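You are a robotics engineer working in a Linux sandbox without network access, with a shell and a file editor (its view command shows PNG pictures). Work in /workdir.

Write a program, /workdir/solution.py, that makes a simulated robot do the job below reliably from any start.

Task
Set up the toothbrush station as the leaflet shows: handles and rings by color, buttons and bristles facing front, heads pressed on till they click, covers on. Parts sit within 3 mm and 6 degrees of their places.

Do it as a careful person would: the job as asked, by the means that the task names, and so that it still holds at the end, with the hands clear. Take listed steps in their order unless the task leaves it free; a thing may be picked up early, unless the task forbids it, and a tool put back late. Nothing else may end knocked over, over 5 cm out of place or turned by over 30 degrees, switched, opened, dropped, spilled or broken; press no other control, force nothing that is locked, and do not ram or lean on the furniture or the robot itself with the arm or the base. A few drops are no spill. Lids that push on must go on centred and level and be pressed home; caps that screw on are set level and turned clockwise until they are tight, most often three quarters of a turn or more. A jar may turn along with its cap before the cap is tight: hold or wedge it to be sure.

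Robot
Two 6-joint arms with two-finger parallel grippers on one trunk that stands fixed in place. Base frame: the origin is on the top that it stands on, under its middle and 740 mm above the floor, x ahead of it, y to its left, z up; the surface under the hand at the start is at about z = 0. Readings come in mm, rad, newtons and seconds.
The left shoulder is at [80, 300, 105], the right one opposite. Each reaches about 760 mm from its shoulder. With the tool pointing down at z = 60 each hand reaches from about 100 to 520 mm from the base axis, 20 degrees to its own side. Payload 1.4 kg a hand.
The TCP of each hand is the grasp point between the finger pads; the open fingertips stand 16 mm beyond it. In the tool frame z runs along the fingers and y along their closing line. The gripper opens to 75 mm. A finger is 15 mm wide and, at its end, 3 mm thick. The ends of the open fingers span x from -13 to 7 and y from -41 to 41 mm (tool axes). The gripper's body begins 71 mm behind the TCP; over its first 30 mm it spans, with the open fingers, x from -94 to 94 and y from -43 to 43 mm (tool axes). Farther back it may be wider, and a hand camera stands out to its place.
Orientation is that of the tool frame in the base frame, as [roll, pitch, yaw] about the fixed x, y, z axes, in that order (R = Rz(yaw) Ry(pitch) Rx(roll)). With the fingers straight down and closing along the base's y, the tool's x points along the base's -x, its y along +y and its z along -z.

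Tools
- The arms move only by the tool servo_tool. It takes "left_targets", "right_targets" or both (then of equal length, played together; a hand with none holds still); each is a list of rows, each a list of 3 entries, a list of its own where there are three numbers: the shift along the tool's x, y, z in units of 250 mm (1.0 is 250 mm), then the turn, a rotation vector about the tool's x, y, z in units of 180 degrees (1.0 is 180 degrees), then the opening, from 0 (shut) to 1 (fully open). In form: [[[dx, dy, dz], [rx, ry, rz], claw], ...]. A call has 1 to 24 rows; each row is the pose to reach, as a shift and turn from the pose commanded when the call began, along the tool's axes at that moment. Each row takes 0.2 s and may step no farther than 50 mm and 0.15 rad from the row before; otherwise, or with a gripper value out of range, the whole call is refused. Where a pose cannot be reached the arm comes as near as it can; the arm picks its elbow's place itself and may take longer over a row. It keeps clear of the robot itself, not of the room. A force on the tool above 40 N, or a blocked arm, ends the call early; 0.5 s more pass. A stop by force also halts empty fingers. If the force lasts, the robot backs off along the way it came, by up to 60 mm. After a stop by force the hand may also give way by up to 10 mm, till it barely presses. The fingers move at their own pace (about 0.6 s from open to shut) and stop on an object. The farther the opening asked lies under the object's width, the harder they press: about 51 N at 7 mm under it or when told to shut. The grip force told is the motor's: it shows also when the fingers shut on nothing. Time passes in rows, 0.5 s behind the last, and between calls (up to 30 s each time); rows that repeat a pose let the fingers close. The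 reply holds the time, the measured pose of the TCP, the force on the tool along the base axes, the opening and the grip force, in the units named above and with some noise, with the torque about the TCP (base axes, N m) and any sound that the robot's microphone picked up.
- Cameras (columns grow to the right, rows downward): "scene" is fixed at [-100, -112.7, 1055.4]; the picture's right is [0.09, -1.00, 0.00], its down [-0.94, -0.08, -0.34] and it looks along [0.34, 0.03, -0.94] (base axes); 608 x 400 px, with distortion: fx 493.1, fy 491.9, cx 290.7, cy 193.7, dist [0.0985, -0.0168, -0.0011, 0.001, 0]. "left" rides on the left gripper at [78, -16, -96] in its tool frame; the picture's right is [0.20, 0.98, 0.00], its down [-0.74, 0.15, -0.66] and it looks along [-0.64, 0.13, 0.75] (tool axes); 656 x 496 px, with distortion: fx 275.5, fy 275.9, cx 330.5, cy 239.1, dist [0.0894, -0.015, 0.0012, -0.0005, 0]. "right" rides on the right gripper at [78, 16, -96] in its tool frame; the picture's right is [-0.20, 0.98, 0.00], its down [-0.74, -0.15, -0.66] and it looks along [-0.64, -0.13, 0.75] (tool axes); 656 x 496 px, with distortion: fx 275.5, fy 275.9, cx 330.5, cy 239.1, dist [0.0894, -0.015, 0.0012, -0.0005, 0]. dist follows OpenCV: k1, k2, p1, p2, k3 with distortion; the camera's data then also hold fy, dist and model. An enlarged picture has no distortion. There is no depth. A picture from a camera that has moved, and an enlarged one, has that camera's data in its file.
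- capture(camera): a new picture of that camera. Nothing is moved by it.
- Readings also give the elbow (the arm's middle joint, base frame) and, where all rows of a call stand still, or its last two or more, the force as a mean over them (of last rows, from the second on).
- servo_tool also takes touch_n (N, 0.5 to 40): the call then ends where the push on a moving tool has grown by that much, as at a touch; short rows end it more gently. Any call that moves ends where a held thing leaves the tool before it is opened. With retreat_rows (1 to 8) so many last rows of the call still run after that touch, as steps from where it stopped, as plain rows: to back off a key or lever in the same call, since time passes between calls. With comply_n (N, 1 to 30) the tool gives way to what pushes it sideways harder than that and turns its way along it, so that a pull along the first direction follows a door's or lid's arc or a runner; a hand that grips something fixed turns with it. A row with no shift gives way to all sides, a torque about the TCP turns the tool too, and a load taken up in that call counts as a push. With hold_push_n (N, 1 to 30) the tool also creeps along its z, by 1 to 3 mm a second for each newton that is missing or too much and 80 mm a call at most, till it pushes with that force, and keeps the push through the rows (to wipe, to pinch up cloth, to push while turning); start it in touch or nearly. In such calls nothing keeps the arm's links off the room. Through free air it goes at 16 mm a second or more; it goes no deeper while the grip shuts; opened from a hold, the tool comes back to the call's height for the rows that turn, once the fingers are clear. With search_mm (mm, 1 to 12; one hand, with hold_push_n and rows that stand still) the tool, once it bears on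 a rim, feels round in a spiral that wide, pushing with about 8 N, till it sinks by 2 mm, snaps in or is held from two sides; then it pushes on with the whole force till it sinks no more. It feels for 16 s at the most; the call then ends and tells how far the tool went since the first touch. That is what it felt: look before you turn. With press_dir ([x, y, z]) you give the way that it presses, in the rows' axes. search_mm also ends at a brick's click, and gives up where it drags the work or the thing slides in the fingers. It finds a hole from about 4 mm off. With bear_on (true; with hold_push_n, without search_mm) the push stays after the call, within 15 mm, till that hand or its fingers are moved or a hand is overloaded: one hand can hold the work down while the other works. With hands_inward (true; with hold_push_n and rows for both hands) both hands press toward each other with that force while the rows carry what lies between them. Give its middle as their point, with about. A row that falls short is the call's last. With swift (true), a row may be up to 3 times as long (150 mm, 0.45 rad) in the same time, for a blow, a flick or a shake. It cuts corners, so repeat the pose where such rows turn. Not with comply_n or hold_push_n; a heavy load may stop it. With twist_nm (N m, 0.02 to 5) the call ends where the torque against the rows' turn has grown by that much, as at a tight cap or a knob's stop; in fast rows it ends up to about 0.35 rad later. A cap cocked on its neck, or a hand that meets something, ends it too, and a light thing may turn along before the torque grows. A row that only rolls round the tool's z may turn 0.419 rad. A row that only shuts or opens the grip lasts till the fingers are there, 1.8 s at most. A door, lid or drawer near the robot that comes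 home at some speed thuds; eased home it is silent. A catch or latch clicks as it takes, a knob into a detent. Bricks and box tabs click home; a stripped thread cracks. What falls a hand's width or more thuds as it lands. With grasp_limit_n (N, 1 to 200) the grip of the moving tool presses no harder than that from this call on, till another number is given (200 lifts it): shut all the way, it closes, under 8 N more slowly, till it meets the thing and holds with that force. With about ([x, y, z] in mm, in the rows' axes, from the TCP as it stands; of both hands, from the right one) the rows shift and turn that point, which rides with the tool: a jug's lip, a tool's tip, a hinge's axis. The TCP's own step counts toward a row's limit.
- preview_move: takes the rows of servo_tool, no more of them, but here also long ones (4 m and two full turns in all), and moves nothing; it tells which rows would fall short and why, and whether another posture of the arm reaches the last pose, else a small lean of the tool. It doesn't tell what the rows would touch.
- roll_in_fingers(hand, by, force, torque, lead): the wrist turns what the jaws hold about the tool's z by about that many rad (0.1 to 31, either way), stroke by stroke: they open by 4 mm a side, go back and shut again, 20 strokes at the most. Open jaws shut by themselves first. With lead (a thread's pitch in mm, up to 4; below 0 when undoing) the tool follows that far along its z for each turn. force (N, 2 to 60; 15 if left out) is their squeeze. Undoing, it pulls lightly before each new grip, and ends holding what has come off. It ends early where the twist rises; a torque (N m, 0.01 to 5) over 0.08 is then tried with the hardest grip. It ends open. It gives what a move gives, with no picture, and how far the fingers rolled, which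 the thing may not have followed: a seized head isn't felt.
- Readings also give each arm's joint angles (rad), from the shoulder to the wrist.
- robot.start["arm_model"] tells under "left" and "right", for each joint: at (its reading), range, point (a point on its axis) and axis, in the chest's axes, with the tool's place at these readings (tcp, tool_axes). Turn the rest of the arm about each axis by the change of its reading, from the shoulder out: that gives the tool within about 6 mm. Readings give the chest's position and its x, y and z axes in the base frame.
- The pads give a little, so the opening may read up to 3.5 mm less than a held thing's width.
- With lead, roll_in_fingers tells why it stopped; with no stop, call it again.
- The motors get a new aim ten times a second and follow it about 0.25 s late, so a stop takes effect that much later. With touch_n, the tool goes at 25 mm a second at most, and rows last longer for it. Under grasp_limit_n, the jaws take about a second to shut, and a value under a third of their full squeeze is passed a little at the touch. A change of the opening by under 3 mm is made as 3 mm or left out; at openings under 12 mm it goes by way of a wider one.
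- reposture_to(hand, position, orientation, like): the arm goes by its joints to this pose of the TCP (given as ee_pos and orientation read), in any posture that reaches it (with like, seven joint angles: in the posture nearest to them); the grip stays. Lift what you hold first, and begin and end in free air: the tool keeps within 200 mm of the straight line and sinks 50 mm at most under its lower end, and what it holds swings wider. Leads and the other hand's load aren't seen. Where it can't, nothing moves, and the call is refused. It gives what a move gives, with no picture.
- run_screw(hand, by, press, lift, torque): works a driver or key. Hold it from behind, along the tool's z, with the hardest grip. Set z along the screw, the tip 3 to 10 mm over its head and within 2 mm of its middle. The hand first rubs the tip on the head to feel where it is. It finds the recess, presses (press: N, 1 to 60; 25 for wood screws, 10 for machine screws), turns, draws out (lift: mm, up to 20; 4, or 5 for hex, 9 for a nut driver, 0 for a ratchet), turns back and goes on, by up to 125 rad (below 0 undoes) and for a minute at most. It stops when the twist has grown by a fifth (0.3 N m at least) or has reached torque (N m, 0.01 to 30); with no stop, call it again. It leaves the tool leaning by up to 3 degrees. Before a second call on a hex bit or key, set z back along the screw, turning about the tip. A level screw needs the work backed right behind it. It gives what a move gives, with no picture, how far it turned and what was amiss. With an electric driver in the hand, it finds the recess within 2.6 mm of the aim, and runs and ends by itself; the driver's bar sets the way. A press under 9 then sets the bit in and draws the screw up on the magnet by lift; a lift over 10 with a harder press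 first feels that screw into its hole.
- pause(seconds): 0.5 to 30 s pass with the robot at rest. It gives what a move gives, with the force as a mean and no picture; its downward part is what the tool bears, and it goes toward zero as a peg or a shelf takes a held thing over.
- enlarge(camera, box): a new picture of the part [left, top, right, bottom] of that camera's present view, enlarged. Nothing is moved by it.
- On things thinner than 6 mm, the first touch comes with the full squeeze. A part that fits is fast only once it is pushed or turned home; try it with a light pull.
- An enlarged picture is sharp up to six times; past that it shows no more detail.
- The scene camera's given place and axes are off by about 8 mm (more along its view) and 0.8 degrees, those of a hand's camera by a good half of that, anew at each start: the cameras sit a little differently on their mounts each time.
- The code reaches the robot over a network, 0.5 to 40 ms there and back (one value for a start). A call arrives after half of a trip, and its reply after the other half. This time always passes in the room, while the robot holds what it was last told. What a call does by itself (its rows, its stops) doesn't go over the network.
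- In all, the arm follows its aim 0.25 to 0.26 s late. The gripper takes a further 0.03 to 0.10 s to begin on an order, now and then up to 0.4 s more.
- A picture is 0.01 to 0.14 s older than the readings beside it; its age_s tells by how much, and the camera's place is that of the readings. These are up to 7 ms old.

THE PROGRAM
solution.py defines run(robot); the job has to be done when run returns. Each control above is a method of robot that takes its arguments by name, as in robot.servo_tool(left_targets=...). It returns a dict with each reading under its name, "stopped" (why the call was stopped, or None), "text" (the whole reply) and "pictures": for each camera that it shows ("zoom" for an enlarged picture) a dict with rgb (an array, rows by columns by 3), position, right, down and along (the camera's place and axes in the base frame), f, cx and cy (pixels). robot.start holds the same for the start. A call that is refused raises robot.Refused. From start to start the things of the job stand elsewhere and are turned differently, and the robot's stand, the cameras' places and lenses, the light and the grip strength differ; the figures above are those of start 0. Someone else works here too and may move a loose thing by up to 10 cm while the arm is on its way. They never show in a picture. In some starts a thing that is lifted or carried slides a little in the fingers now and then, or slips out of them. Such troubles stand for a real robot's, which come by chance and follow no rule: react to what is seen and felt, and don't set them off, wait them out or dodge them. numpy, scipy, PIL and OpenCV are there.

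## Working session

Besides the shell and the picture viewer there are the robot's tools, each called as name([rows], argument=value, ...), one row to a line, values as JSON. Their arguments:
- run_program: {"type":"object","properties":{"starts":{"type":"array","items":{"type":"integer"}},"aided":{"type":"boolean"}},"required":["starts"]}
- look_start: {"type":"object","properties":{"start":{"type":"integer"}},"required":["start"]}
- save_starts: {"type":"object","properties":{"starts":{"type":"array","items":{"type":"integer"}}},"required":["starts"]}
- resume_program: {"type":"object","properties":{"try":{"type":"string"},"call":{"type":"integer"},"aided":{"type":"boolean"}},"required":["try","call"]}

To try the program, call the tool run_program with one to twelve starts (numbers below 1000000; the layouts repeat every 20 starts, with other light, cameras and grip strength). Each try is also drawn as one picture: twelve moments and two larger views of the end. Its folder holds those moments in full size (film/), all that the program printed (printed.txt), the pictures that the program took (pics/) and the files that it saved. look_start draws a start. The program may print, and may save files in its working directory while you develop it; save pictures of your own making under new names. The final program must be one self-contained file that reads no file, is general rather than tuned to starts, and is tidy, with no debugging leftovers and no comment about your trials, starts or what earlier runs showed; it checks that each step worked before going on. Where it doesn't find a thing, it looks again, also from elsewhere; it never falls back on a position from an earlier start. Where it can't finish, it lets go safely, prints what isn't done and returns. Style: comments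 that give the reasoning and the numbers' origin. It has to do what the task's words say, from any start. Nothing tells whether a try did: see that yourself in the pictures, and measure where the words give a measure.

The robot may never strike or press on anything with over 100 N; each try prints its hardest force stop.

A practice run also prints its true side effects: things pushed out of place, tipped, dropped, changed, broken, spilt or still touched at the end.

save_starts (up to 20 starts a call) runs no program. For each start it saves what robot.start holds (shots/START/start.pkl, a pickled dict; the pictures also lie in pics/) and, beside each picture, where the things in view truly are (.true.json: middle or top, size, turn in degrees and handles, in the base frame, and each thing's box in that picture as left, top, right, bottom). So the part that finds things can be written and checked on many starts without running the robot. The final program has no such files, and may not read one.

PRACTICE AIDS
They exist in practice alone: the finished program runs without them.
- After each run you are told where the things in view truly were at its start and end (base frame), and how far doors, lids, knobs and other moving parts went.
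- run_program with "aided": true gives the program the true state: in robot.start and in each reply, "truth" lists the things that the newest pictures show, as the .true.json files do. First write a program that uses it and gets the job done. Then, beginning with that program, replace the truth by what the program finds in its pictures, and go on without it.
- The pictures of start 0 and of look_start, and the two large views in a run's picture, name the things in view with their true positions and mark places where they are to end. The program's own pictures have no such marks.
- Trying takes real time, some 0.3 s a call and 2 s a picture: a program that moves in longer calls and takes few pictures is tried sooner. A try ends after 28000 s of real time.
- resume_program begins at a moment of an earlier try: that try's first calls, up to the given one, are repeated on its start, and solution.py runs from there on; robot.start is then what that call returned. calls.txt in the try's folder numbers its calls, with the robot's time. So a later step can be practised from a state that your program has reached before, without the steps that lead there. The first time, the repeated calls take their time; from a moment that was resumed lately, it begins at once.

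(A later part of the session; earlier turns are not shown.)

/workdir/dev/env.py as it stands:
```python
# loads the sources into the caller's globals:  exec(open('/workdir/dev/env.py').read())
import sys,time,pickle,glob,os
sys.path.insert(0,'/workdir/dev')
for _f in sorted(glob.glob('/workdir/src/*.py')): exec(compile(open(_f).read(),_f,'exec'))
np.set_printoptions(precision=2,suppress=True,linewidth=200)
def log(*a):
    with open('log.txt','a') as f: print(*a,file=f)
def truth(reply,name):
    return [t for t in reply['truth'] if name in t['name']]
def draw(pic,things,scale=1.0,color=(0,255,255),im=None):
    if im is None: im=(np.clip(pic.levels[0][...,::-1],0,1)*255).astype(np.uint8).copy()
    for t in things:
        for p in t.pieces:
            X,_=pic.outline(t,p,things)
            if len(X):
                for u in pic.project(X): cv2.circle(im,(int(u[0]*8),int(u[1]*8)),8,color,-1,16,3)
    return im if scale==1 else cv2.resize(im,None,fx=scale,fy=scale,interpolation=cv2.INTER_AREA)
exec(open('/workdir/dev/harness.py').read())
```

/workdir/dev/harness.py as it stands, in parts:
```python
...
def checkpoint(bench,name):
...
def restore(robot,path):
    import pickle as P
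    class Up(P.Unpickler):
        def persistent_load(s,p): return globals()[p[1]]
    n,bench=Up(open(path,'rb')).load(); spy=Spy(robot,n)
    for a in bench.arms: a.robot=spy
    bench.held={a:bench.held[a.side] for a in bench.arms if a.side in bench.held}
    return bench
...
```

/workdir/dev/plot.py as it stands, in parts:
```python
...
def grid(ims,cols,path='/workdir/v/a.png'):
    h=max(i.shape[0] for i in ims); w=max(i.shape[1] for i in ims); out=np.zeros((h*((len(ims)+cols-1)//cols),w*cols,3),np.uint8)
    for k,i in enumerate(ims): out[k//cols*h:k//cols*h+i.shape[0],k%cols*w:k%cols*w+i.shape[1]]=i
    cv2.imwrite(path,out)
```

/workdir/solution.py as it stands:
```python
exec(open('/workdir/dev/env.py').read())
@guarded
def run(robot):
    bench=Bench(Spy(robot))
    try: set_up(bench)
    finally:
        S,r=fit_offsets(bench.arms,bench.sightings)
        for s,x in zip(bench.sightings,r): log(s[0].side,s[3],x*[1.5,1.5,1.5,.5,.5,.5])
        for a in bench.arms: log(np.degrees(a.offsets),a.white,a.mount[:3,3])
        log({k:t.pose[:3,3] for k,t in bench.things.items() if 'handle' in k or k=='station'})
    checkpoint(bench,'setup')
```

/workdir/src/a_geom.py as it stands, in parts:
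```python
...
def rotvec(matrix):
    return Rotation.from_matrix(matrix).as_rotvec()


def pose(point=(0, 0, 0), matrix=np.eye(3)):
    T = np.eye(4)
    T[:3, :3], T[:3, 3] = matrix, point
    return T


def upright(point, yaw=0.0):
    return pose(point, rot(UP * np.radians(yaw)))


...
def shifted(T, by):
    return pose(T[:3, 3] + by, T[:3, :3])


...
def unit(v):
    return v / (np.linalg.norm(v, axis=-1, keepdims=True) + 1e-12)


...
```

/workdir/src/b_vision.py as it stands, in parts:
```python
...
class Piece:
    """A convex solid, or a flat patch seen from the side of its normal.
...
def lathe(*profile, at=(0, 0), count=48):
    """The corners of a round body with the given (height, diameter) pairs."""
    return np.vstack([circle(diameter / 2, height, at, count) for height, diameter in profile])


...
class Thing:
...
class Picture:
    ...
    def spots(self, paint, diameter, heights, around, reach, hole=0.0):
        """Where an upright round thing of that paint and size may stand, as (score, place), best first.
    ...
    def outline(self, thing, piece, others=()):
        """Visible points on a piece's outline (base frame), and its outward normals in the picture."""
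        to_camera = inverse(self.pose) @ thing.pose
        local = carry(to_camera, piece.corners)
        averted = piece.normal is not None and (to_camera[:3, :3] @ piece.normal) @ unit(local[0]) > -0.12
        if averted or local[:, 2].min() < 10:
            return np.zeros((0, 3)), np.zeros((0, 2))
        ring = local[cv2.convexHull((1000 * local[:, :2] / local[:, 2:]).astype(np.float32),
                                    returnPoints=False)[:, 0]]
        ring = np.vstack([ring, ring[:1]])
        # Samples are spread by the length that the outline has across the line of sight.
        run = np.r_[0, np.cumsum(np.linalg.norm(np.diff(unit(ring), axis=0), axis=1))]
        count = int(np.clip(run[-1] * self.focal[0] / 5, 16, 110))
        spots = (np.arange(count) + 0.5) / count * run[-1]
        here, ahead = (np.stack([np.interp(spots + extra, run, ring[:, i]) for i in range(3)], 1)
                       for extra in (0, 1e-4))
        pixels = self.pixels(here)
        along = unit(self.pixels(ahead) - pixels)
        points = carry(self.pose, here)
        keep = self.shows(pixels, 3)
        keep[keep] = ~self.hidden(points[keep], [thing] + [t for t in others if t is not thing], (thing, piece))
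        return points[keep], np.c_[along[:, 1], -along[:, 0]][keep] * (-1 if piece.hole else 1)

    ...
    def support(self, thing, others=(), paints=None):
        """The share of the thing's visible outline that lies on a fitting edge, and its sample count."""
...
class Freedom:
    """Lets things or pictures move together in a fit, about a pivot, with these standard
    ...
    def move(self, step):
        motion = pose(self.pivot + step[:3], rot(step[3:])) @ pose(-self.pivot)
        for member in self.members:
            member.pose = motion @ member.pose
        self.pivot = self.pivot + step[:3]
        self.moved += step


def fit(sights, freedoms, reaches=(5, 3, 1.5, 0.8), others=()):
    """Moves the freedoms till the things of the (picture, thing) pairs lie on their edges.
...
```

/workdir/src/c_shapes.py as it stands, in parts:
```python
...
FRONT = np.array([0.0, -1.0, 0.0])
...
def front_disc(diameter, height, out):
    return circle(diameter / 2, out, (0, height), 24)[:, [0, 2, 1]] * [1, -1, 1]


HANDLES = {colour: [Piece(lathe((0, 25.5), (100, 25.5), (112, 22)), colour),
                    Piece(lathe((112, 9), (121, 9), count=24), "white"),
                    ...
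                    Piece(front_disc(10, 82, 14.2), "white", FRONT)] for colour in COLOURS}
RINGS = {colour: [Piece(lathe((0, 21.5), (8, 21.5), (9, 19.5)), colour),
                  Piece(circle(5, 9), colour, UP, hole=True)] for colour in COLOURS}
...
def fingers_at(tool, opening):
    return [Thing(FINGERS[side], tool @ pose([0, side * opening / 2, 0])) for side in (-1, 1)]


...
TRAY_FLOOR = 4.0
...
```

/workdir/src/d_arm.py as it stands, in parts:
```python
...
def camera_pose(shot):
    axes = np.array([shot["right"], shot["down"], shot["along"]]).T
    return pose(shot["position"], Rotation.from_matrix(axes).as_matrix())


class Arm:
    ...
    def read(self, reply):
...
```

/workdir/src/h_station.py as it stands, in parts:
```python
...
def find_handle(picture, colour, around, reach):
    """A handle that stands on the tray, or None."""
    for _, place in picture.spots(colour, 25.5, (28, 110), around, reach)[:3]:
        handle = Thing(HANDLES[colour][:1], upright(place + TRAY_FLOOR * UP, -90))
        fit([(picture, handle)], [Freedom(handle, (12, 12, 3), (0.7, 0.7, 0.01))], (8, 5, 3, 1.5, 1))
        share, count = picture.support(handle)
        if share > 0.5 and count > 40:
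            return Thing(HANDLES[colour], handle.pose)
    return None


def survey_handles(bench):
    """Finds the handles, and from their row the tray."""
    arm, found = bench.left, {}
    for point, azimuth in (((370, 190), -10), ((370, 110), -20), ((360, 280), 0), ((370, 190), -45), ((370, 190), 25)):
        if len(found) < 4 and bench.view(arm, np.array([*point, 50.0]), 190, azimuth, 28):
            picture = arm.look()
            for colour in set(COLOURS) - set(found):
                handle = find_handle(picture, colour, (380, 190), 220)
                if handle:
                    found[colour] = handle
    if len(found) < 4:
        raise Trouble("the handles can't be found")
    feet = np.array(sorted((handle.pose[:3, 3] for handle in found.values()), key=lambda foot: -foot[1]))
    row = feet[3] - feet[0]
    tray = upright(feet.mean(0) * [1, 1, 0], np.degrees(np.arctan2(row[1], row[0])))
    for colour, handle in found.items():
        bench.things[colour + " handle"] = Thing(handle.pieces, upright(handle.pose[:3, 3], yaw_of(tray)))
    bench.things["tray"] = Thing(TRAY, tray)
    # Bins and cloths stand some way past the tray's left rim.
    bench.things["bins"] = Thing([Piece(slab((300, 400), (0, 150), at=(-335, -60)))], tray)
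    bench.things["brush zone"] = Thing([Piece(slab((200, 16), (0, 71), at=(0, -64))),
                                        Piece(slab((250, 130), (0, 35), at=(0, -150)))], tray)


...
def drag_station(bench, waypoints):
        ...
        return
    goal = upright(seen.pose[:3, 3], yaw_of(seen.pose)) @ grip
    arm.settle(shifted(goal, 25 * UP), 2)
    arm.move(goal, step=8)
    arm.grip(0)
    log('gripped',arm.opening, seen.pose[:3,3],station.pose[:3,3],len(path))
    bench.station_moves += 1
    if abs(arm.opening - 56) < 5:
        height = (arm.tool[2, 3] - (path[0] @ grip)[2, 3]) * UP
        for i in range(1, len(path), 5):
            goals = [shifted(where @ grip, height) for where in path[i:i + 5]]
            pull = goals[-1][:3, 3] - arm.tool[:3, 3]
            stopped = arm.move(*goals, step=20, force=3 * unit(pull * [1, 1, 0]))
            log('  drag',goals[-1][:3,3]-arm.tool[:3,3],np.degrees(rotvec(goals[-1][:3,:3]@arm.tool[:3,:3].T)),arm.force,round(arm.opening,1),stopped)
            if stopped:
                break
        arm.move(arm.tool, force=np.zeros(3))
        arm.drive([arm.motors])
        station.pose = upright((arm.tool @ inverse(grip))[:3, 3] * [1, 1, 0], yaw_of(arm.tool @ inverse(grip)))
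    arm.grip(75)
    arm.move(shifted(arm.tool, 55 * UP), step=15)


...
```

run_program(starts=[14,0,2])

```text
start 14: the program ran to its end; ended at 61 s after 29 calls; force stops 0; side effects: none; picture: runs/011_start14/film.png
truly, at the start (base frame, mm): toothbrush station middle [312.0, -68.0, 18.0], turned 9.0 degrees; drip insert middle [239.0, -430.0, 12.0], turned -89.0 degrees; rinsing tumbler middle [337.0, -494.0, 40.0], turned -89.0 degrees; travel toothpaste middle [334.0, -358.0, 47.0], turned -89.0 degrees; floss pot middle [336.0, -424.0, 21.0], turned -89.0 degrees; blue brush handle middle [403.0, 160.0, 74.0], turned -90.0 degrees; blue name ring middle [282.0, 220.0, 9.0], turned -90.0 degrees; bristle cover middle [225.0, 280.0, 19.0], turned -90.0 degrees; pink brush handle middle [403.0, 280.0, 74.0], turned -90.0 degrees; pink name ring middle [282.0, 100.0, 9.0], turned -90.0 degrees; bristle cover middle [225.0, 220.0, 19.0], turned -90.0 degrees; green brush handle middle [403.0, 100.0, 74.0], turned -90.0 degrees; green name ring middle [282.0, 280.0, 9.0], turned -90.0 degrees; bristle cover middle [225.0, 160.0, 19.0], turned -90.0 degrees; orange brush handle middle [403.0, 220.0, 74.0], turned -90.0 degrees; orange name ring middle [270.0, 180.0, 9.0], turned -62.0 degrees
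truly, at the end (base frame, mm): toothbrush station middle [312.0, -68.0, 18.0], turned 9.0 degrees; drip insert middle [239.0, -430.0, 12.0], turned -89.0 degrees; rinsing tumbler middle [337.0, -494.0, 40.0], turned -89.0 degrees; travel toothpaste middle [334.0, -358.0, 47.0], turned -89.0 degrees; floss pot middle [336.0, -424.0, 21.0], turned -89.0 degrees; blue brush handle middle [403.0, 160.0, 74.0], turned -90.0 degrees; blue name ring middle [282.0, 220.0, 9.0], turned -90.0 degrees; bristle cover middle [225.0, 280.0, 19.0], turned -90.0 degrees; pink brush handle middle [403.0, 280.0, 74.0], turned -90.0 degrees; pink name ring middle [282.0, 100.0, 9.0], turned -90.0 degrees; bristle cover middle [225.0, 220.0, 19.0], turned -90.0 degrees; green brush handle middle [403.0, 100.0, 74.0], turned -90.0 degrees; green name ring middle [282.0, 280.0, 9.0], turned -90.0 degrees; bristle cover middle [225.0, 160.0, 19.0], turned -90.0 degrees; orange brush handle middle [403.0, 220.0, 74.0], turned -90.0 degrees; orange name ring middle [270.0, 180.0, 9.0], turned -62.0 degrees
_up(bench)
         ~~~~~~^^^^^^^
  File "/workdir/src/h_station.py", line 125, in set_up
    survey_handles(bench)
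    ~~~~~~~~~~~~~~^^^^^^^
  File "/workdir/src/h_station.py", line 28, in survey_handles
    raise Trouble("the handles can't be found")
<run_path>.Trouble: the handles can't be found

start 0: the program ran to its end; ended at 150 s after 77 calls; force stops 1, the hardest at 48 N; side effects: none; picture: runs/011_start0/film.png
truly, at the start (base frame, mm): toothbrush station middle [306.0, -97.0, 18.0], turned -84.0 degrees; drip insert middle [236.0, -435.0, 12.0], turned -101.0 degrees; rinsing tumbler middle [318.0, -518.0, 40.0], turned -101.0 degrees; travel toothpaste middle [345.0, -385.0, 47.0], turned -101.0 degrees; floss pot middle [332.0, -450.0, 21.0], turned -101.0 degrees; blue brush handle middle [403.0, 160.0, 74.0], turned -90.0 degrees; blue name ring middle [282.0, 220.0, 9.0], turned -90.0 degrees; bristle cover middle [222.0, 265.0, 19.0], turned 28.0 degrees; pink brush handle middle [403.0, 280.0, 74.0], turned -90.0 degrees; pink name ring middle [282.0, 100.0, 9.0], turned -90.0 degrees; bristle cover middle [225.0, 220.0, 19.0], turned -90.0 degrees; green brush handle middle [403.0, 100.0, 74.0], turned -90.0 degrees; green name ring middle [282.0, 280.0, 9.0], turned -90.0 degrees; bristle cover middle [225.0, 160.0, 19.0], turned -90.0 degrees; orange brush handle middle [403.0, 220.0, 74.0], turned -90.0 degrees; orange name ring middle [282.0, 160.0, 9.0], turned -90.0 degrees
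truly, at the end (base frame, mm): toothbrush station middle [206.0, -39.0, 18.0], turned 179.0 degrees; drip insert middle [236.0, -435.0, 12.0], turned -101.0 degrees; rinsing tumbler middle [318.0, -518.0, 40.0], turned -101.0 degrees; travel toothpaste middle [345.0, -385.0, 47.0], turned -101.0 degrees; floss pot middle [332.0, -450.0, 21.0], turned -101.0 degrees; blue brush handle middle [403.0, 160.0, 74.0], turned -90.0 degrees; pink brush handle middle [403.0, 280.0, 74.0], turned -90.0 degrees; green brush handle middle [403.0, 100.0, 74.0], turned -90.0 degrees; bristle cover middle [225.0, 160.0, 19.0], turned -90.0 degrees; orange brush handle middle [403.0, 220.0, 74.0], turned -90.0 degrees; bristle cover middle [233.0, 120.0, 19.0], turned 109.0 degrees; sonic brush head middle [339.0, 280.0, 37.0], turned -90.0 degrees; sonic brush head middle [339.0, 220.0, 37.0], turned -90.0 degrees; sonic brush head middle [339.0, 160.0, 37.0], turned -90.0 degrees; sonic brush head middle [339.0, 100.0, 37.0], turned -90.0 degrees; gray sundries tray middle [285.0, -445.0, 7.0], turned -101.0 degrees

start 2: the program ran to its end; ended at 79 s after 37 calls; force stops 0; side effects: none; picture: runs/011_start2/film.png
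truly, at the start (base frame, mm): toothbrush station middle [303.0, -217.0, 18.0], turned -91.0 degrees; drip insert middle [236.0, -555.0, 12.0], turned -82.0 degrees; rinsing tumbler middle [341.0, -608.0, 40.0], turned -82.0 degrees; travel toothpaste middle [323.0, -473.0, 47.0], turned -82.0 degrees; floss pot middle [332.0, -538.0, 21.0], turned -82.0 degrees; blue brush handle middle [401.0, 65.0, 74.0], turned -88.0 degrees; blue name ring middle [279.0, 122.0, 9.0], turned -88.0 degrees; bristle cover middle [220.0, 180.0, 19.0], turned -88.0 degrees; pink brush handle middle [398.0, 185.0, 74.0], turned -88.0 degrees; pink name ring middle [282.0, 2.0, 9.0], turned -88.0 degrees; bristle cover middle [206.0, 128.0, 19.0], turned 37.0 degrees; green brush handle middle [403.0, 5.0, 74.0], turned -88.0 degrees; green name ring middle [266.0, 164.0, 9.0], turned 104.0 degrees; bristle cover middle [223.0, 80.0, 19.0], turned -124.0 degrees; orange brush handle middle [400.0, 125.0, 74.0], turned -88.0 degrees; orange name ring middle [280.0, 62.0, 9.0], turned -88.0 degrees
truly, at the end (base frame, mm): toothbrush station middle [303.0, -217.0, 18.0], turned -91.0 degrees; drip insert middle [236.0, -555.0, 12.0], turned -82.0 degrees; rinsing tumbler middle [341.0, -608.0, 40.0], turned -82.0 degrees; travel toothpaste middle [323.0, -473.0, 47.0], turned -82.0 degrees; floss pot middle [332.0, -538.0, 21.0], turned -82.0 degrees; blue brush handle middle [401.0, 65.0, 74.0], turned -88.0 degrees; blue name ring middle [279.0, 122.0, 9.0], turned -88.0 degrees; bristle cover middle [220.0, 180.0, 19.0], turned -88.0 degrees; pink brush handle middle [398.0, 185.0, 74.0], turned -88.0 degrees; pink name ring middle [282.0, 2.0, 9.0], turned -88.0 degrees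; bristle cover middle [206.0, 128.0, 19.0], turned 37.0 degrees; green brush handle middle [403.0, 5.0, 74.0], turned -88.0 degrees; green name ring middle [266.0, 164.0, 9.0], turned 104.0 degrees; bristle cover middle [223.0, 80.0, 19.0], turned -124.0 degrees; orange brush handle middle [400.0, 125.0, 74.0], turned -88.0 degrees; orange name ring middle [280.0, 62.0, 9.0], turned -88.0 degrees
_up(bench)
         ~~~~~~^^^^^^^
  File "/workdir/src/h_station.py", line 125, in set_up
    survey_handles(bench)
    ~~~~~~~~~~~~~~^^^^^^^
  File "/workdir/src/h_station.py", line 28, in survey_handles
    raise Trouble("the handles can't be found")
<run_path>.Trouble: the handles can't be found
```

```bash
cd /workdir && for d in runs/011*; do echo $d; cat $d/log.txt; done
```

```text
runs/011_start0
station [319.35 -95.73   0.  ] -83.35269070469812 goal [215.   -29.92   0.  ]
gripped 56.0 [319.33 -94.65   0.39] [319.35 -95.73   0.  ] 34
  drag [-7.45 -2.63  0.13] [-0.6   0.64 -0.29] [10.3  3.5  2.6] 56.0 None
  drag [-6.78 -6.51  1.74] [-0.02  0.42 -5.72] [0.9 2.3 0.5] 56.3 None
  drag [-6.4  -3.99  3.44] [-0.3   0.75 -8.34] [ 5.1  5.4 -1. ] 57.1 None
  drag [-3.63  0.71  4.56] [ 0.08  0.34 -7.57] [ 5.2  4.  -1.6] 56.8 None
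  drag [2.8  3.47 5.14] [ 0.62 -0.51 -7.13] [ 5.6  3.  -3. ] 56.5 None
  drag [ 3.08 14.34  1.52] [ 3.45 -0.88 -0.45] [ -0.9 -10.8  -1.8] 56.8 None
  drag [2.79 8.75 3.  ] [ 2.11 -0.8  -0.07] [ -1.2 -10.3  -1. ] 56.3 None
station [219.18 -43.41   0.  ] 179.38177662898877 goal [215.   -29.92   0.  ]
gripped 56.0 [216.1  -41.03   0.75] [219.18 -43.41   0.  ] 3
  drag [ 1.39  6.53 -2.32] [ 0.8  -0.53  0.28] [ -1.6 -10.   -0.4] 56.0 None
station [219.71 -41.94   0.  ] 179.4041793746025 goal [215.   -29.92   0.  ]
gripped 56.0 [216.56 -39.07   0.69] [219.71 -41.94   0.  ] 3
  drag [ 0.84  4.28 -0.87] [ 0.23 -0.8   0.54] [ -1.4 -11.1  -0.5] 56.0 None
station [220.25 -38.52   0.  ] 179.0310289752389 goal [215.   -29.92   0.  ]
right 0 [-0.15 -0.87  1.01  0.72  0.3   0.34]
right 0 [-0.58  0.79 -0.06  0.29  0.24  0.01]
right 0 [-0.9   0.51 -2.04  0.27 -0.01  0.31]
right 0 [ 0.85  0.6   0.04  0.46 -0.17 -0.05]
right 0 [-0.32 -1.32 -0.18 -0.03  0.27 -0.32]
left 0 [ 0.41  0.35 -0.59 -0.27 -0.06 -0.26]
left 0 [-0.19 -0.32 -1.44 -0.33 -0.   -0.25]
left 0 [ 0.9   0.16  0.61 -0.01  0.32  0.23]
right 1 [ 0.   -0.    0.36 -0.22 -0.04  0.  ]
right 2 [ 0.   -0.    0.23 -0.39 -0.15  0.  ]
right 3 [ 1.19 -0.03  0.48 -0.3  -0.39 -0.12]
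left 3 [-0.79  0.86  0.39  0.3  -0.15  0.06]
left 3 [-0.5  -0.09 -0.3  -0.01  0.04 -0.24]
left 3 [ 0.33 -0.05  0.6  -0.1   0.07  0.3 ]
left 3 [-0.18 -0.68  0.58 -0.07  0.01  0.01]
[-0.66 -0.2   0.1  -2.06 -0.72 -0.83] [0.98 1.   1.01] [ 77.87 -13.03 -88.32]
[ 0.28 -0.09 -0.36 -2.59 -0.74 -0.5 ] [1.06 1.   0.97] [ 75.27  12.63 -91.39]
{'station': array([218.26, -37.58,   0.  ]), 'pink handle': array([400.49, 280.39,   4.6 ]), 'orange handle': array([411.23, 223.64,   3.92]), 'green handle': array([411.22, 103.94,   3.95]), 'blue handle': array([411.38, 163.12,   3.8 ])}
CHECKPOINT setup call 77
runs/011_start14
right 0 [-2.68 -4.21  3.69 -2.25  1.33  1.49]
right 0 [ 1.12  0.79 -0.19  0.04 -0.05 -0.37]
right 0 [ 0.46  0.61 -0.55  0.26 -0.27 -0.03]
right 0 [ 2.96  0.39 -1.89  0.67 -0.18 -0.63]
right 0 [-2.08  0.88 -0.36  0.67 -0.06  0.02]
left 0 [-0.61 -0.11  0.01  0.17  0.02  0.02]
left 0 [ 0.1  -0.6   0.41  0.1  -0.2  -0.08]
left 0 [ 0.62  0.56 -0.41 -0.11  0.07  0.1 ]
[ 1.25 -0.28  0.6   0.2   0.13  1.66] [1.05 1.   0.94] [ 72.38 -18.01 -90.28]
[-1.57 -1.27  2.42  2.75  0.67 -0.2 ] [1.   1.   0.98] [ 77.42  14.84 -95.58]
{'station': array([301.41, -77.18,   0.  ])}
Traceback (most recent call last):
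  File "<string>", line 35, in run
  File "solution.py", line 5, in run
    try: set_up(bench)
         ~~~~~~^^^^^^^
  File "/workdir/src/h_station.py", line 125, in set_up
    survey_handles(bench)
    ~~~~~~~~~~~~~~^^^^^^^
  File "/workdir/src/h_station.py", line 28, in survey_handles
    raise Trouble("the handles can't be found")
<run_path>.Trouble: the handles can't be found

runs/011_start2
right 0 [ 0.66 -0.2   0.18  0.35  0.5  -0.02]
right 0 [-0.93 -0.09  1.1  -0.08  0.61 -0.29]
right 0 [ 0.29 -0.53 -1.36  0.22 -0.09  0.62]
right 0 [ 1.79  0.84  1.2   0.76 -0.47 -0.4 ]
right 0 [-1.91 -0.29 -0.52 -0.24  0.4   0.33]
left 0 [-0.09 -0.13 -0.6  -0.08  0.24 -0.18]
left 0 [ 0.09 -0.4  -1.42 -0.34 -0.06 -0.1 ]
left 0 [ 0.03  0.83  2.03 -0.1   0.24  0.11]
[ 0.24  0.53 -0.21  1.68  1.91 -0.38] [1.04 1.   0.99] [ 82.48 -17.84 -94.02]
[-0.63 -1.24  1.05  0.64 -1.51  0.22] [1.01 1.   0.99] [ 79.72  15.72 -98.38]
{'station': array([ 299.88, -216.79,    0.  ])}
Traceback (most recent call last):
  File "<string>", line 35, in run
  File "solution.py", line 5, in run
    try: set_up(bench)
         ~~~~~~^^^^^^^
  File "/workdir/src/h_station.py", line 125, in set_up
    survey_handles(bench)
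    ~~~~~~~~~~~~~~^^^^^^^
  File "/workdir/src/h_station.py", line 28, in survey_handles
    raise Trouble("the handles can't be found")
<run_path>.Trouble: the handles can't be found
```

```bash
cd /workdir && grep -n -i "stop\|force" runs/011_start0/calls.txt | head; sed -n 1,3p runs/011_start0/calls.txt | cut -c1-200; ls runs/011_start14/pics/*.png runs/011_start2/pics/*.png runs/011_start0/pics/*.png| xargs -n1 basename | tr '\n' ' '; python - <<'EOF'
import glob,cv2,sys
sys.path.insert(0,'dev'); from plot import grid
ims=[]
for r in ('14','2','0'):
    fs=sorted(glob.glob(f'runs/011_start{r}/pics/*left.png'))[1:]
    ims+=[cv2.resize(cv2.imread(f),None,fx=.5,fy=.5,interpolation=cv2.INTER_AREA) for f in (fs[3:7]+fs*4)[:4]]
grid(ims,4)
EOF
```

```text
1 1.8 s servo_tool
2 4.7 s servo_tool
3 4.8 s capture
000_left.png 000_right.png 000_scene.png 003_right.png 006_right.png 009_right.png 012_right.png 014_right.png 017_right.png 022_left.png 025_left.png 028_left.png 031_left.png 033_left.png 038_right.png 058_right.png 060_right.png 073_right.png 075_right.png 087_right.png 091_left.png 094_left.png 096_left.png 099_left.png 000_left.png 000_right.png 000_scene.png 003_right.png 006_right.png 009_right.png 011_right.png 014_right.png 019_left.png 022_left.png 024_left.png 027_left.png 029_left.png 032_left.png 034_left.png 037_left.png 000_left.png 000_right.png 000_scene.png 003_right.png 006_right.png 008_right.png 011_right.png 013_right.png 016_right.png 019_right.png 022_right.png 024_right.png 030_left.png 032_left.png 035_left.png 037_left.png 040_left.png 042_left.png 045_left.png 047_left.png 
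```

View /workdir/v/a.png

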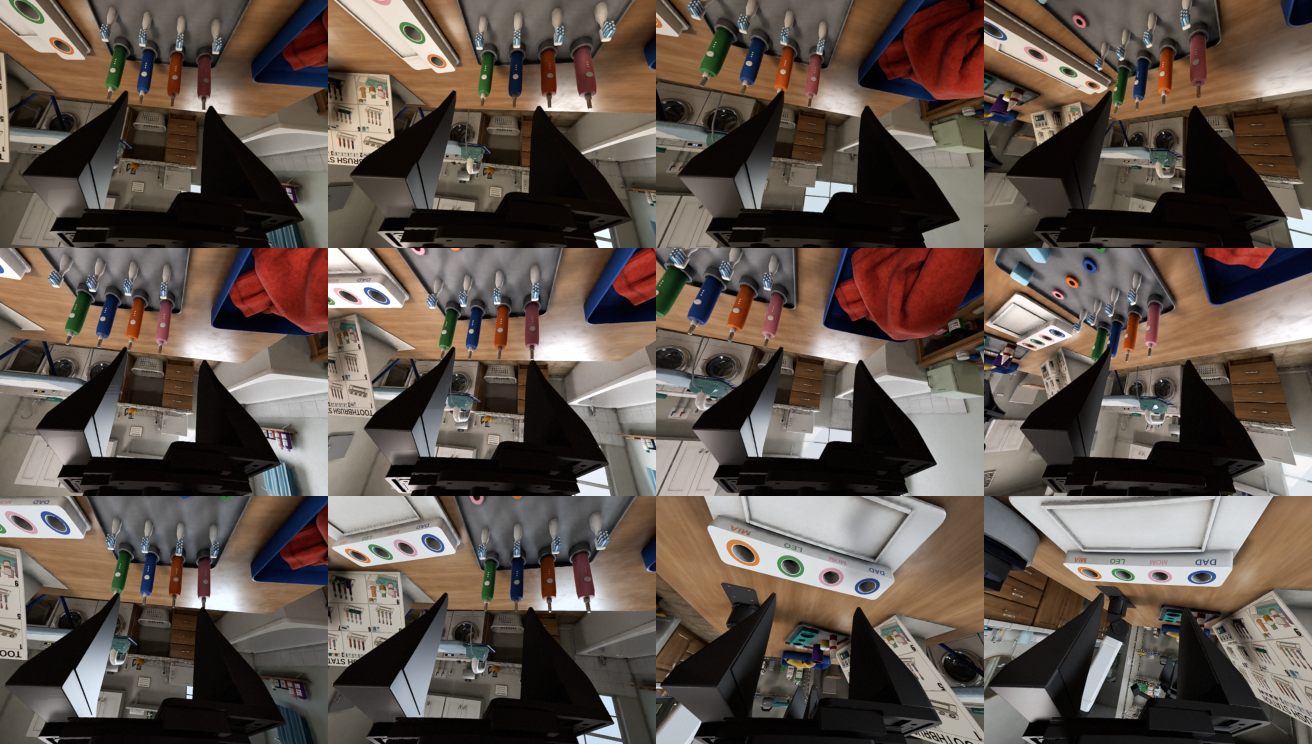

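```bash
cd /workdir && cat >> dev/harness.py <<'EOF'
_look=Arm.look
def _saving_look(self,*a,**k):
    p=_look(self,*a,**k); spy=self.robot
    if isinstance(spy,Spy):
        os.makedirs('looks',exist_ok=True); shot=next(iter(spy.last['pictures'].values())); p.n=spy.n
        d={k:v for k,v in shot.items() if k!='rgb'}; d['png']=cv2.imencode('.png',np.asarray(shot['rgb']))[1]
        pickle.dump((d,p.pose,self.tool,self.opening,self.white,self.side,spy.last.get('truth')),open(f'looks/{spy.n:04d}.pkl','wb'))
    return p
Arm.look=_saving_look
_send=Arm.send
def _logging_send(self,*a,**k):
    r=_send(self,*a,**k)
    if r and isinstance(self.robot,Spy): log('   STOP call',self.robot.n,self.side,r,self.tool[:3,3],self.force)
    return r
Arm.send=_logging_send
def rundir(run,start=''): return sorted(glob.glob(f'/workdir/runs/{int(run):03d}_start{start}' + ('*' if start=='' else '')))[-1]
def load(run,start,n):
    d,T,tool,opening,white,side,tr=pickle.load(open(f'{rundir(run,start)}/looks/{n:04d}.pkl','rb')); d['rgb']=cv2.imdecode(d['png'],1)
    p=Picture(d,T,fingers_at(tool,opening),white); p.tool=tool; p.side=side; p.truth=tr; p.n=n; return p
def looks(run,start): return [int(f[-8:-4]) for f in sorted(glob.glob(f'{rundir(run,start)}/looks/*.pkl'))]
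EOF
cat > dev/t.py <<'EOF'
exec(open('/workdir/dev/env.py').read())
import json
from plot import grid
ims=[]
for f in ('runs/011_start14/pics/030_left.png','runs/011_start2/pics/037_left.png','runs/011_start0/pics/031_left.png'):
    f=f if os.path.exists(f) else sorted(glob.glob(f[:-12]+'*left.png'))[4]
    d=json.load(open(f[:-3]+'json')); d['rgb']=cv2.imread(f)[...,::-1]; p=Picture(d,camera_pose(d)); th=[]
    for c in COLOURS:
        sp=p.spots(c,25.5,(28,110),(380,190),220)[:3]; print(c,[(round(float(a),2),b[:2]) for a,b in sp],end=' ')
        for _,place in sp[:1]:
            h=Thing(HANDLES[c][:1],upright(place+4*UP,-90)); fit([(p,h)],[Freedom(h,(12,12,3),(.7,.7,.01))],(8,5,3,1.5,1)); print(h.pose[:3,3],p.support(h),end=''); th.append(h)
        print()
    ims.append(cv2.resize(draw(p,th)[40:240,150:500],None,fx=1.3,fy=1.3))
    ims.append(cv2.resize((np.stack([p.maps[c] for c in ('blue','orange','pink')],-1)*255).astype(np.uint8)[40:240,150:500],None,fx=1.3,fy=1.3))
grid(ims[::2]+ims[1::2],3)
EOF
python dev/t.py; python - <<'EOF'
import re
print(open('/workdir/runs/011_start0/calls.txt').read().replace('\n','; ').replace(' s servo_tool','')[:1200])
EOF
```

```text
blue [(0.84, array([396., 160.])), (0.62, array([420., 154.])), (0.6, array([440., 148.]))] [399.24 158.6    4.34] (0.6000000238418579, 40)
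pink [(0.78, array([402., 280.])), (0.58, array([424., 286.])), (0.36, array([480., 306.]))] [400.45 280.13   3.62] (0.6499999761581421, 40)
green [(0.86, array([394., 100.])), (0.67, array([416.,  88.]))] [396.66  98.28   4.27] (0.6153846383094788, 39)
orange [(0.75, array([400., 220.])), (0.49, array([442., 220.])), (0.41, array([480., 216.]))] [403.44 219.7    4.28] (0.625, 40)
blue [(0.71, array([418.,  46.])), (0.65, array([276., 266.])), (0.59, array([454.,  24.]))] [415.45  46.88   3.75] (0.5, 36)
pink [(0.63, array([386., 176.])), (0.54, array([424., 172.])), (0.36, array([496., 158.]))] [390.33 175.63   4.36] (0.39024388790130615, 41)
green [(0.68, array([414., -14.])), (0.65, array([432., -30.]))] [413.55 -14.1    4.03] (0.529411792755127, 34)
orange [(0.7, array([414., 110.])), (0.36, array([494.,  76.])), (0.25, array([594., 200.]))] [410.09 111.81   3.5 ] (0.5263158082962036, 38)
blue [(0.84, array([390., 166.])), (0.64, array([414., 162.])), (0.46, array([470., 150.]))] [391.33 166.03   4.1 ] (0.42500001192092896, 40)
pink [(0.74, array([398., 286.])), (0.69, array([382., 282.])), (0.61, array([414., 290.]))] [397.93 286.51   4.02] (0.5641025900840759, 39)
green [(0.87, array([390., 110.])), (0.65, array([414.,  98.])), (0.37, array([470.,  72.]))] [390.62 108.     4.19] (0.41025641560554504, 39)
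orange [(0.87, array([392., 226.])), (0.57, array([436., 228.])), (0.49, array([590., 108.]))] [394.5  225.55   4.12] (0.6000000238418579, 40)
1 1.8; 2 4.7; 3 4.8 s capture; 4 8.1; 5 8.1 s capture; 6 13.4; 7 13.5 s capture; 8 19.3; 9 19.3 s capture; 10 23.5; 11 23.5 s capture; 12 27.5; 13 27.5 s capture; 14 31.9; 15 33.5; 16 36.6; 17 36.6 s capture; 18 41.6; 19 41.6 s capture; 20 47.2; 21 47.3 s capture; 22 53.3; 23 53.3 s capture; 24 56.3; 25 56.3 s capture; 26 59.3; 27 64.5; 28 64.6 s capture; 29 66.5; 30 68.0; 31 68.9; 32 70.6; 33 72.4; 34 74.3; 35 76.3; 36 78.3; 37 80.2; 38 81.8; 39 82.7; 40 83.7; 41 84.8; 42 86.4; 43 89.5; 44 89.5 s capture; 45 94.1; 46 94.1 s capture; 47 96.0; 48 97.5; 49 98.7; 50 99.8; 51 100.8; 52 101.7; 53 102.9; 54 104.4; 55 107.3; 56 107.3 s capture; 57 112.0; 58 112.0 s capture; 59 114.0; 60 115.6; 61 116.7; 62 117.9; 63 118.8; 64 119.8; 65 120.9; 66 122.5; 67 125.3; 68 125.4 s capture; 69 130.7; 70 135.5; 71 135.5 s capture; 72 139.5; 73 139.6 s capture; 74 145.4; 75 145.4 s capture; 76 149.7; 77 149.8 s capture; 
```

View /workdir/v/a.png

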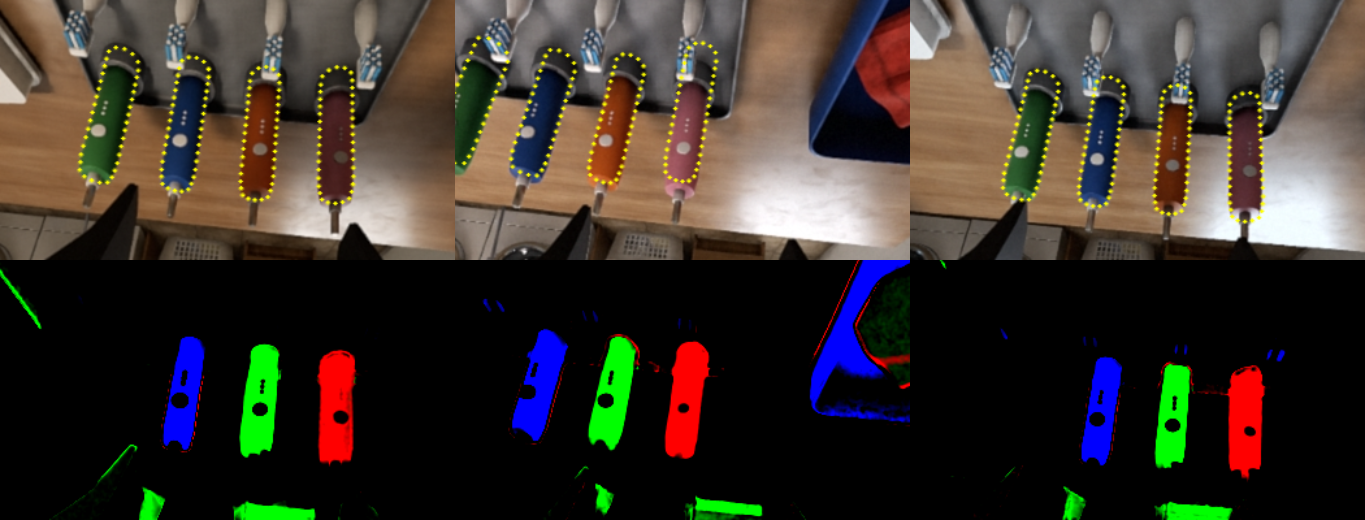

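```bash
cd /workdir && python - <<'EOF'
s=open('/workdir/src/c_shapes.py').read()
a=s.index("HANDLES = {"); b=s.index("RINGS = {")
s=s[:a]+'''def handle_pieces(colour, sunk=0.0):
    """The body (from the height at which it leaves a socket), button, neck and shaft."""
    return [Piece(lathe((sunk, 25.5), (100, 25.5), (112, 22)), colour), Piece(front_disc(10, 82, 14.2), "white", FRONT),
            Piece(lathe((112, 9), (121, 9), count=24), "white"),
            Piece(lathe((121, 5.6), (137, 5.6), (139, 3.4), count=24), "white")]


'''+s[b:]
open('/workdir/src/c_shapes.py','w').write(s)
s=open('/workdir/src/b_vision.py').read()
s=s.replace("self.focal[0] / 5, 16, 110","self.focal[0] / 3, 16, 120")
open('/workdir/src/b_vision.py','w').write(s)
s=open('/workdir/src/h_station.py').read()
a=s.index("    for _, place in picture.spots(colour"); b=s.index("def survey_handles")
s=s[:a]+'''    best, most = None, 0.6
    for _, place in picture.spots(colour, 25.5, (20, 116), around, reach)[:3]:
        handle = Thing(handle_pieces(colour, 20)[:1], upright(place + TRAY_FLOOR * UP, -90))
        fit([(picture, handle)], [Freedom(handle, (15, 15, 3), (0.7, 0.7, 0.01))], (12, 8, 5, 3, 1.5, 1))
        share, count = picture.support(handle)
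        if share > most and count > 35:
            best, most = Thing(handle_pieces(colour, 20), handle.pose), share
    return best


'''+s[b:]
a=s.index("        height = (arm.tool"); b=s.index("        arm.move(arm.tool, force")
s=s[:a]+'''        height = (arm.tool[2, 3] - (path[0] @ grip)[2, 3]) * UP
        lag, twist = np.zeros(3), 0.0
        # The soft wrist trails by up to 15 mm and 8 degrees: each stretch makes up for the last one's lag.
        for stretch in [path[i:i + 4] for i in range(1, len(path), 4)] + [path[-1:]] * 3:
            goals = [shifted(where @ grip, height) for where in stretch]
            pull = 3 * unit((goals[-1][:3, 3] - arm.tool[:3, 3]) * [1, 1, 0])
            stopped = arm.move(*[pose(T[:3, 3] + lag, rot(twist * UP) @ T[:3, :3]) for T in goals], step=20, force=pull)
            log('  drag',goals[-1][:3,3]-arm.tool[:3,3],np.degrees(rotvec(goals[-1][:3,:3]@arm.tool[:3,:3].T)),arm.force,round(arm.opening,1),stopped)
            lag = np.clip(lag + 0.7 * (goals[-1][:3, 3] - arm.tool[:3, 3]) * [1, 1, 0], -20, 20)
            twist = np.clip(twist + 0.7 * rotvec(goals[-1][:3, :3] @ arm.tool[:3, :3].T)[2], -0.2, 0.2)
            if stopped:
                break
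'''+s[b:]
s=s.replace("        arm.move(arm.tool, force=np.zeros(3))\n","")
open('/workdir/src/h_station.py','w').write(s)
EOF
cat > dev/res.py <<'EOF'
#!/usr/bin/env python3
# tail of logs: res.py RUN [n] [grep]
import sys,glob,re
n=int(sys.argv[2]) if len(sys.argv)>2 else 30
for d in sorted(glob.glob(f'/workdir/runs/{int(sys.argv[1]):03d}_*')):
    try: L=open(d+'/log.txt').read().splitlines()
    except Exception: L=[]
    if len(sys.argv)>3: L=[l for l in L if re.search(sys.argv[3],l)]
    print('==',d.split('/')[-1]); print('\n'.join(re.sub(r'\s+',' ',l).replace('[ ','[').replace(' ]',']')[:220] for l in L[-n:]))
EOF
chmod +x dev/res.py
sed -i 's/        for s,x in zip(bench.sightings,r): log.*/        log("resid max",np.abs(r*[1.5,1.5,1.5,.5,.5,.5]).max(0),len(r))/' solution.py
```

```text
(no output)
```

run_program(starts=[14,0,2], aided=true)

```text
start 14: the program ran to its end; ended at 140 s after 77 calls; force stops 0; side effects: none; picture: runs/012_start14/film.png
truly, at the start (base frame, mm): toothbrush station middle [312.0, -68.0, 18.0], turned 9.0 degrees; drip insert middle [239.0, -430.0, 12.0], turned -89.0 degrees; rinsing tumbler middle [337.0, -494.0, 40.0], turned -89.0 degrees; travel toothpaste middle [334.0, -358.0, 47.0], turned -89.0 degrees; floss pot middle [336.0, -424.0, 21.0], turned -89.0 degrees; blue brush handle middle [403.0, 160.0, 74.0], turned -90.0 degrees; blue name ring middle [282.0, 220.0, 9.0], turned -90.0 degrees; bristle cover middle [225.0, 280.0, 19.0], turned -90.0 degrees; pink brush handle middle [403.0, 280.0, 74.0], turned -90.0 degrees; pink name ring middle [282.0, 100.0, 9.0], turned -90.0 degrees; bristle cover middle [225.0, 220.0, 19.0], turned -90.0 degrees; green brush handle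 middle [403.0, 100.0, 74.0], turned -90.0 degrees; green name ring middle [282.0, 280.0, 9.0], turned -90.0 degrees; bristle cover middle [225.0, 160.0, 19.0], turned -90.0 degrees; orange brush handle middle [403.0, 220.0, 74.0], turned -90.0 degrees; orange name ring middle [270.0, 180.0, 9.0], turned -62.0 degrees
truly, at the end (base frame, mm): toothbrush station middle [228.0, -23.0, 18.0], turned -179.0 degrees; drip insert middle [239.0, -430.0, 12.0], turned -89.0 degrees; rinsing tumbler middle [337.0, -494.0, 40.0], turned -89.0 degrees; travel toothpaste middle [334.0, -358.0, 47.0], turned -89.0 degrees; floss pot middle [336.0, -424.0, 21.0], turned -89.0 degrees; blue name ring middle [282.0, 220.0, 9.0], turned -90.0 degrees; bristle cover middle [225.0, 280.0, 19.0], turned -90.0 degrees; bristle cover middle [225.0, 220.0, 19.0], turned -90.0 degrees; green brush handle middle [403.0, 100.0, 74.0], turned -90.0 degrees; green name ring middle [282.0, 280.0, 9.0], turned -90.0 degrees; bristle cover middle [225.0, 160.0, 19.0], turned -90.0 degrees; orange brush handle middle [403.0, 220.0, 74.0], turned -90.0 degrees; orange name ring middle [270.0, 180.0, 9.0], turned -62.0 degrees; bristle cover middle [225.0, 100.0, 19.0], turned -90.0 degrees; gray sundries tray middle [289.0, -429.0, 7.0], turned -89.0 degrees; gray brush tray middle [315.0, 190.0, 12.0], turned -90.0 degrees

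start 0: the program ran to its end; ended at 109 s after 53 calls; force stops 0; side effects: none; picture: runs/012_start0/film.png
truly, at the start (base frame, mm): toothbrush station middle [306.0, -97.0, 18.0], turned -84.0 degrees; drip insert middle [236.0, -435.0, 12.0], turned -101.0 degrees; rinsing tumbler middle [318.0, -518.0, 40.0], turned -101.0 degrees; travel toothpaste middle [345.0, -385.0, 47.0], turned -101.0 degrees; floss pot middle [332.0, -450.0, 21.0], turned -101.0 degrees; blue brush handle middle [403.0, 160.0, 74.0], turned -90.0 degrees; blue name ring middle [282.0, 220.0, 9.0], turned -90.0 degrees; bristle cover middle [222.0, 265.0, 19.0], turned 28.0 degrees; pink brush handle middle [403.0, 280.0, 74.0], turned -90.0 degrees; pink name ring middle [282.0, 100.0, 9.0], turned -90.0 degrees; bristle cover middle [225.0, 220.0, 19.0], turned -90.0 degrees; green brush handle middle [403.0, 100.0, 74.0], turned -90.0 degrees; green name ring middle [282.0, 280.0, 9.0], turned -90.0 degrees; bristle cover middle [225.0, 160.0, 19.0], turned -90.0 degrees; orange brush handle middle [403.0, 220.0, 74.0], turned -90.0 degrees; orange name ring middle [282.0, 160.0, 9.0], turned -90.0 degrees
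truly, at the end (base frame, mm): toothbrush station middle [209.0, -20.0, 18.0], turned 179.0 degrees; drip insert middle [236.0, -435.0, 12.0], turned -101.0 degrees; rinsing tumbler middle [318.0, -518.0, 40.0], turned -101.0 degrees; travel toothpaste middle [345.0, -385.0, 47.0], turned -101.0 degrees; floss pot middle [332.0, -450.0, 21.0], turned -101.0 degrees; blue brush handle middle [403.0, 160.0, 74.0], turned -90.0 degrees; pink brush handle middle [403.0, 280.0, 74.0], turned -90.0 degrees; green brush handle middle [403.0, 100.0, 74.0], turned -90.0 degrees; bristle cover middle [225.0, 160.0, 19.0], turned -90.0 degrees; orange brush handle middle [403.0, 220.0, 74.0], turned -90.0 degrees; sonic brush head middle [339.0, 280.0, 37.0], turned -90.0 degrees; sonic brush head middle [339.0, 220.0, 37.0], turned -90.0 degrees; sonic brush head middle [339.0, 160.0, 37.0], turned -90.0 degrees; sonic brush head middle [339.0, 100.0, 37.0], turned -90.0 degrees; gray sundries tray middle [285.0, -445.0, 7.0], turned -101.0 degrees; gray brush tray middle [315.0, 190.0, 12.0], turned -90.0 degrees

start 2: the program ran to its end; ended at 154 s after 79 calls; force stops 0; side effects: none; picture: runs/012_start2/film.png
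truly, at the start (base frame, mm): toothbrush station middle [303.0, -217.0, 18.0], turned -91.0 degrees; drip insert middle [236.0, -555.0, 12.0], turned -82.0 degrees; rinsing tumbler middle [341.0, -608.0, 40.0], turned -82.0 degrees; travel toothpaste middle [323.0, -473.0, 47.0], turned -82.0 degrees; floss pot middle [332.0, -538.0, 21.0], turned -82.0 degrees; blue brush handle middle [401.0, 65.0, 74.0], turned -88.0 degrees; blue name ring middle [279.0, 122.0, 9.0], turned -88.0 degrees; bristle cover middle [220.0, 180.0, 19.0], turned -88.0 degrees; pink brush handle middle [398.0, 185.0, 74.0], turned -88.0 degrees; pink name ring middle [282.0, 2.0, 9.0], turned -88.0 degrees; bristle cover middle [206.0, 128.0, 19.0], turned 37.0 degrees; green brush handle middle [403.0, 5.0, 74.0], turned -88.0 degrees; green name ring middle [266.0, 164.0, 9.0], turned 104.0 degrees; bristle cover middle [223.0, 80.0, 19.0], turned -124.0 degrees; orange brush handle middle [400.0, 125.0, 74.0], turned -88.0 degrees; orange name ring middle [280.0, 62.0, 9.0], turned -88.0 degrees
truly, at the end (base frame, mm): toothbrush station middle [226.0, -115.0, 18.0], turned 179.0 degrees; drip insert middle [236.0, -555.0, 12.0], turned -82.0 degrees; rinsing tumbler middle [341.0, -608.0, 40.0], turned -82.0 degrees; travel toothpaste middle [323.0, -473.0, 47.0], turned -82.0 degrees; floss pot middle [332.0, -538.0, 21.0], turned -82.0 degrees; blue brush handle middle [401.0, 65.0, 74.0], turned -88.0 degrees; blue name ring middle [279.0, 122.0, 9.0], turned -88.0 degrees; bristle cover middle [220.0, 180.0, 19.0], turned -88.0 degrees; pink name ring middle [282.0, 2.0, 9.0], turned -88.0 degrees; bristle cover middle [206.0, 128.0, 19.0], turned 37.0 degrees; green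 brush handle middle [403.0, 5.0, 74.0], turned -88.0 degrees; green name ring middle [266.0, 164.0, 9.0], turned 104.0 degrees; bristle cover middle [223.0, 80.0, 19.0], turned -124.0 degrees; orange name ring middle [280.0, 62.0, 9.0], turned -88.0 degrees; bristle cover middle [225.0, 1.0, 19.0], turned -88.0 degrees; sonic brush head middle [334.0, 184.0, 37.0], turned -88.0 degrees
```

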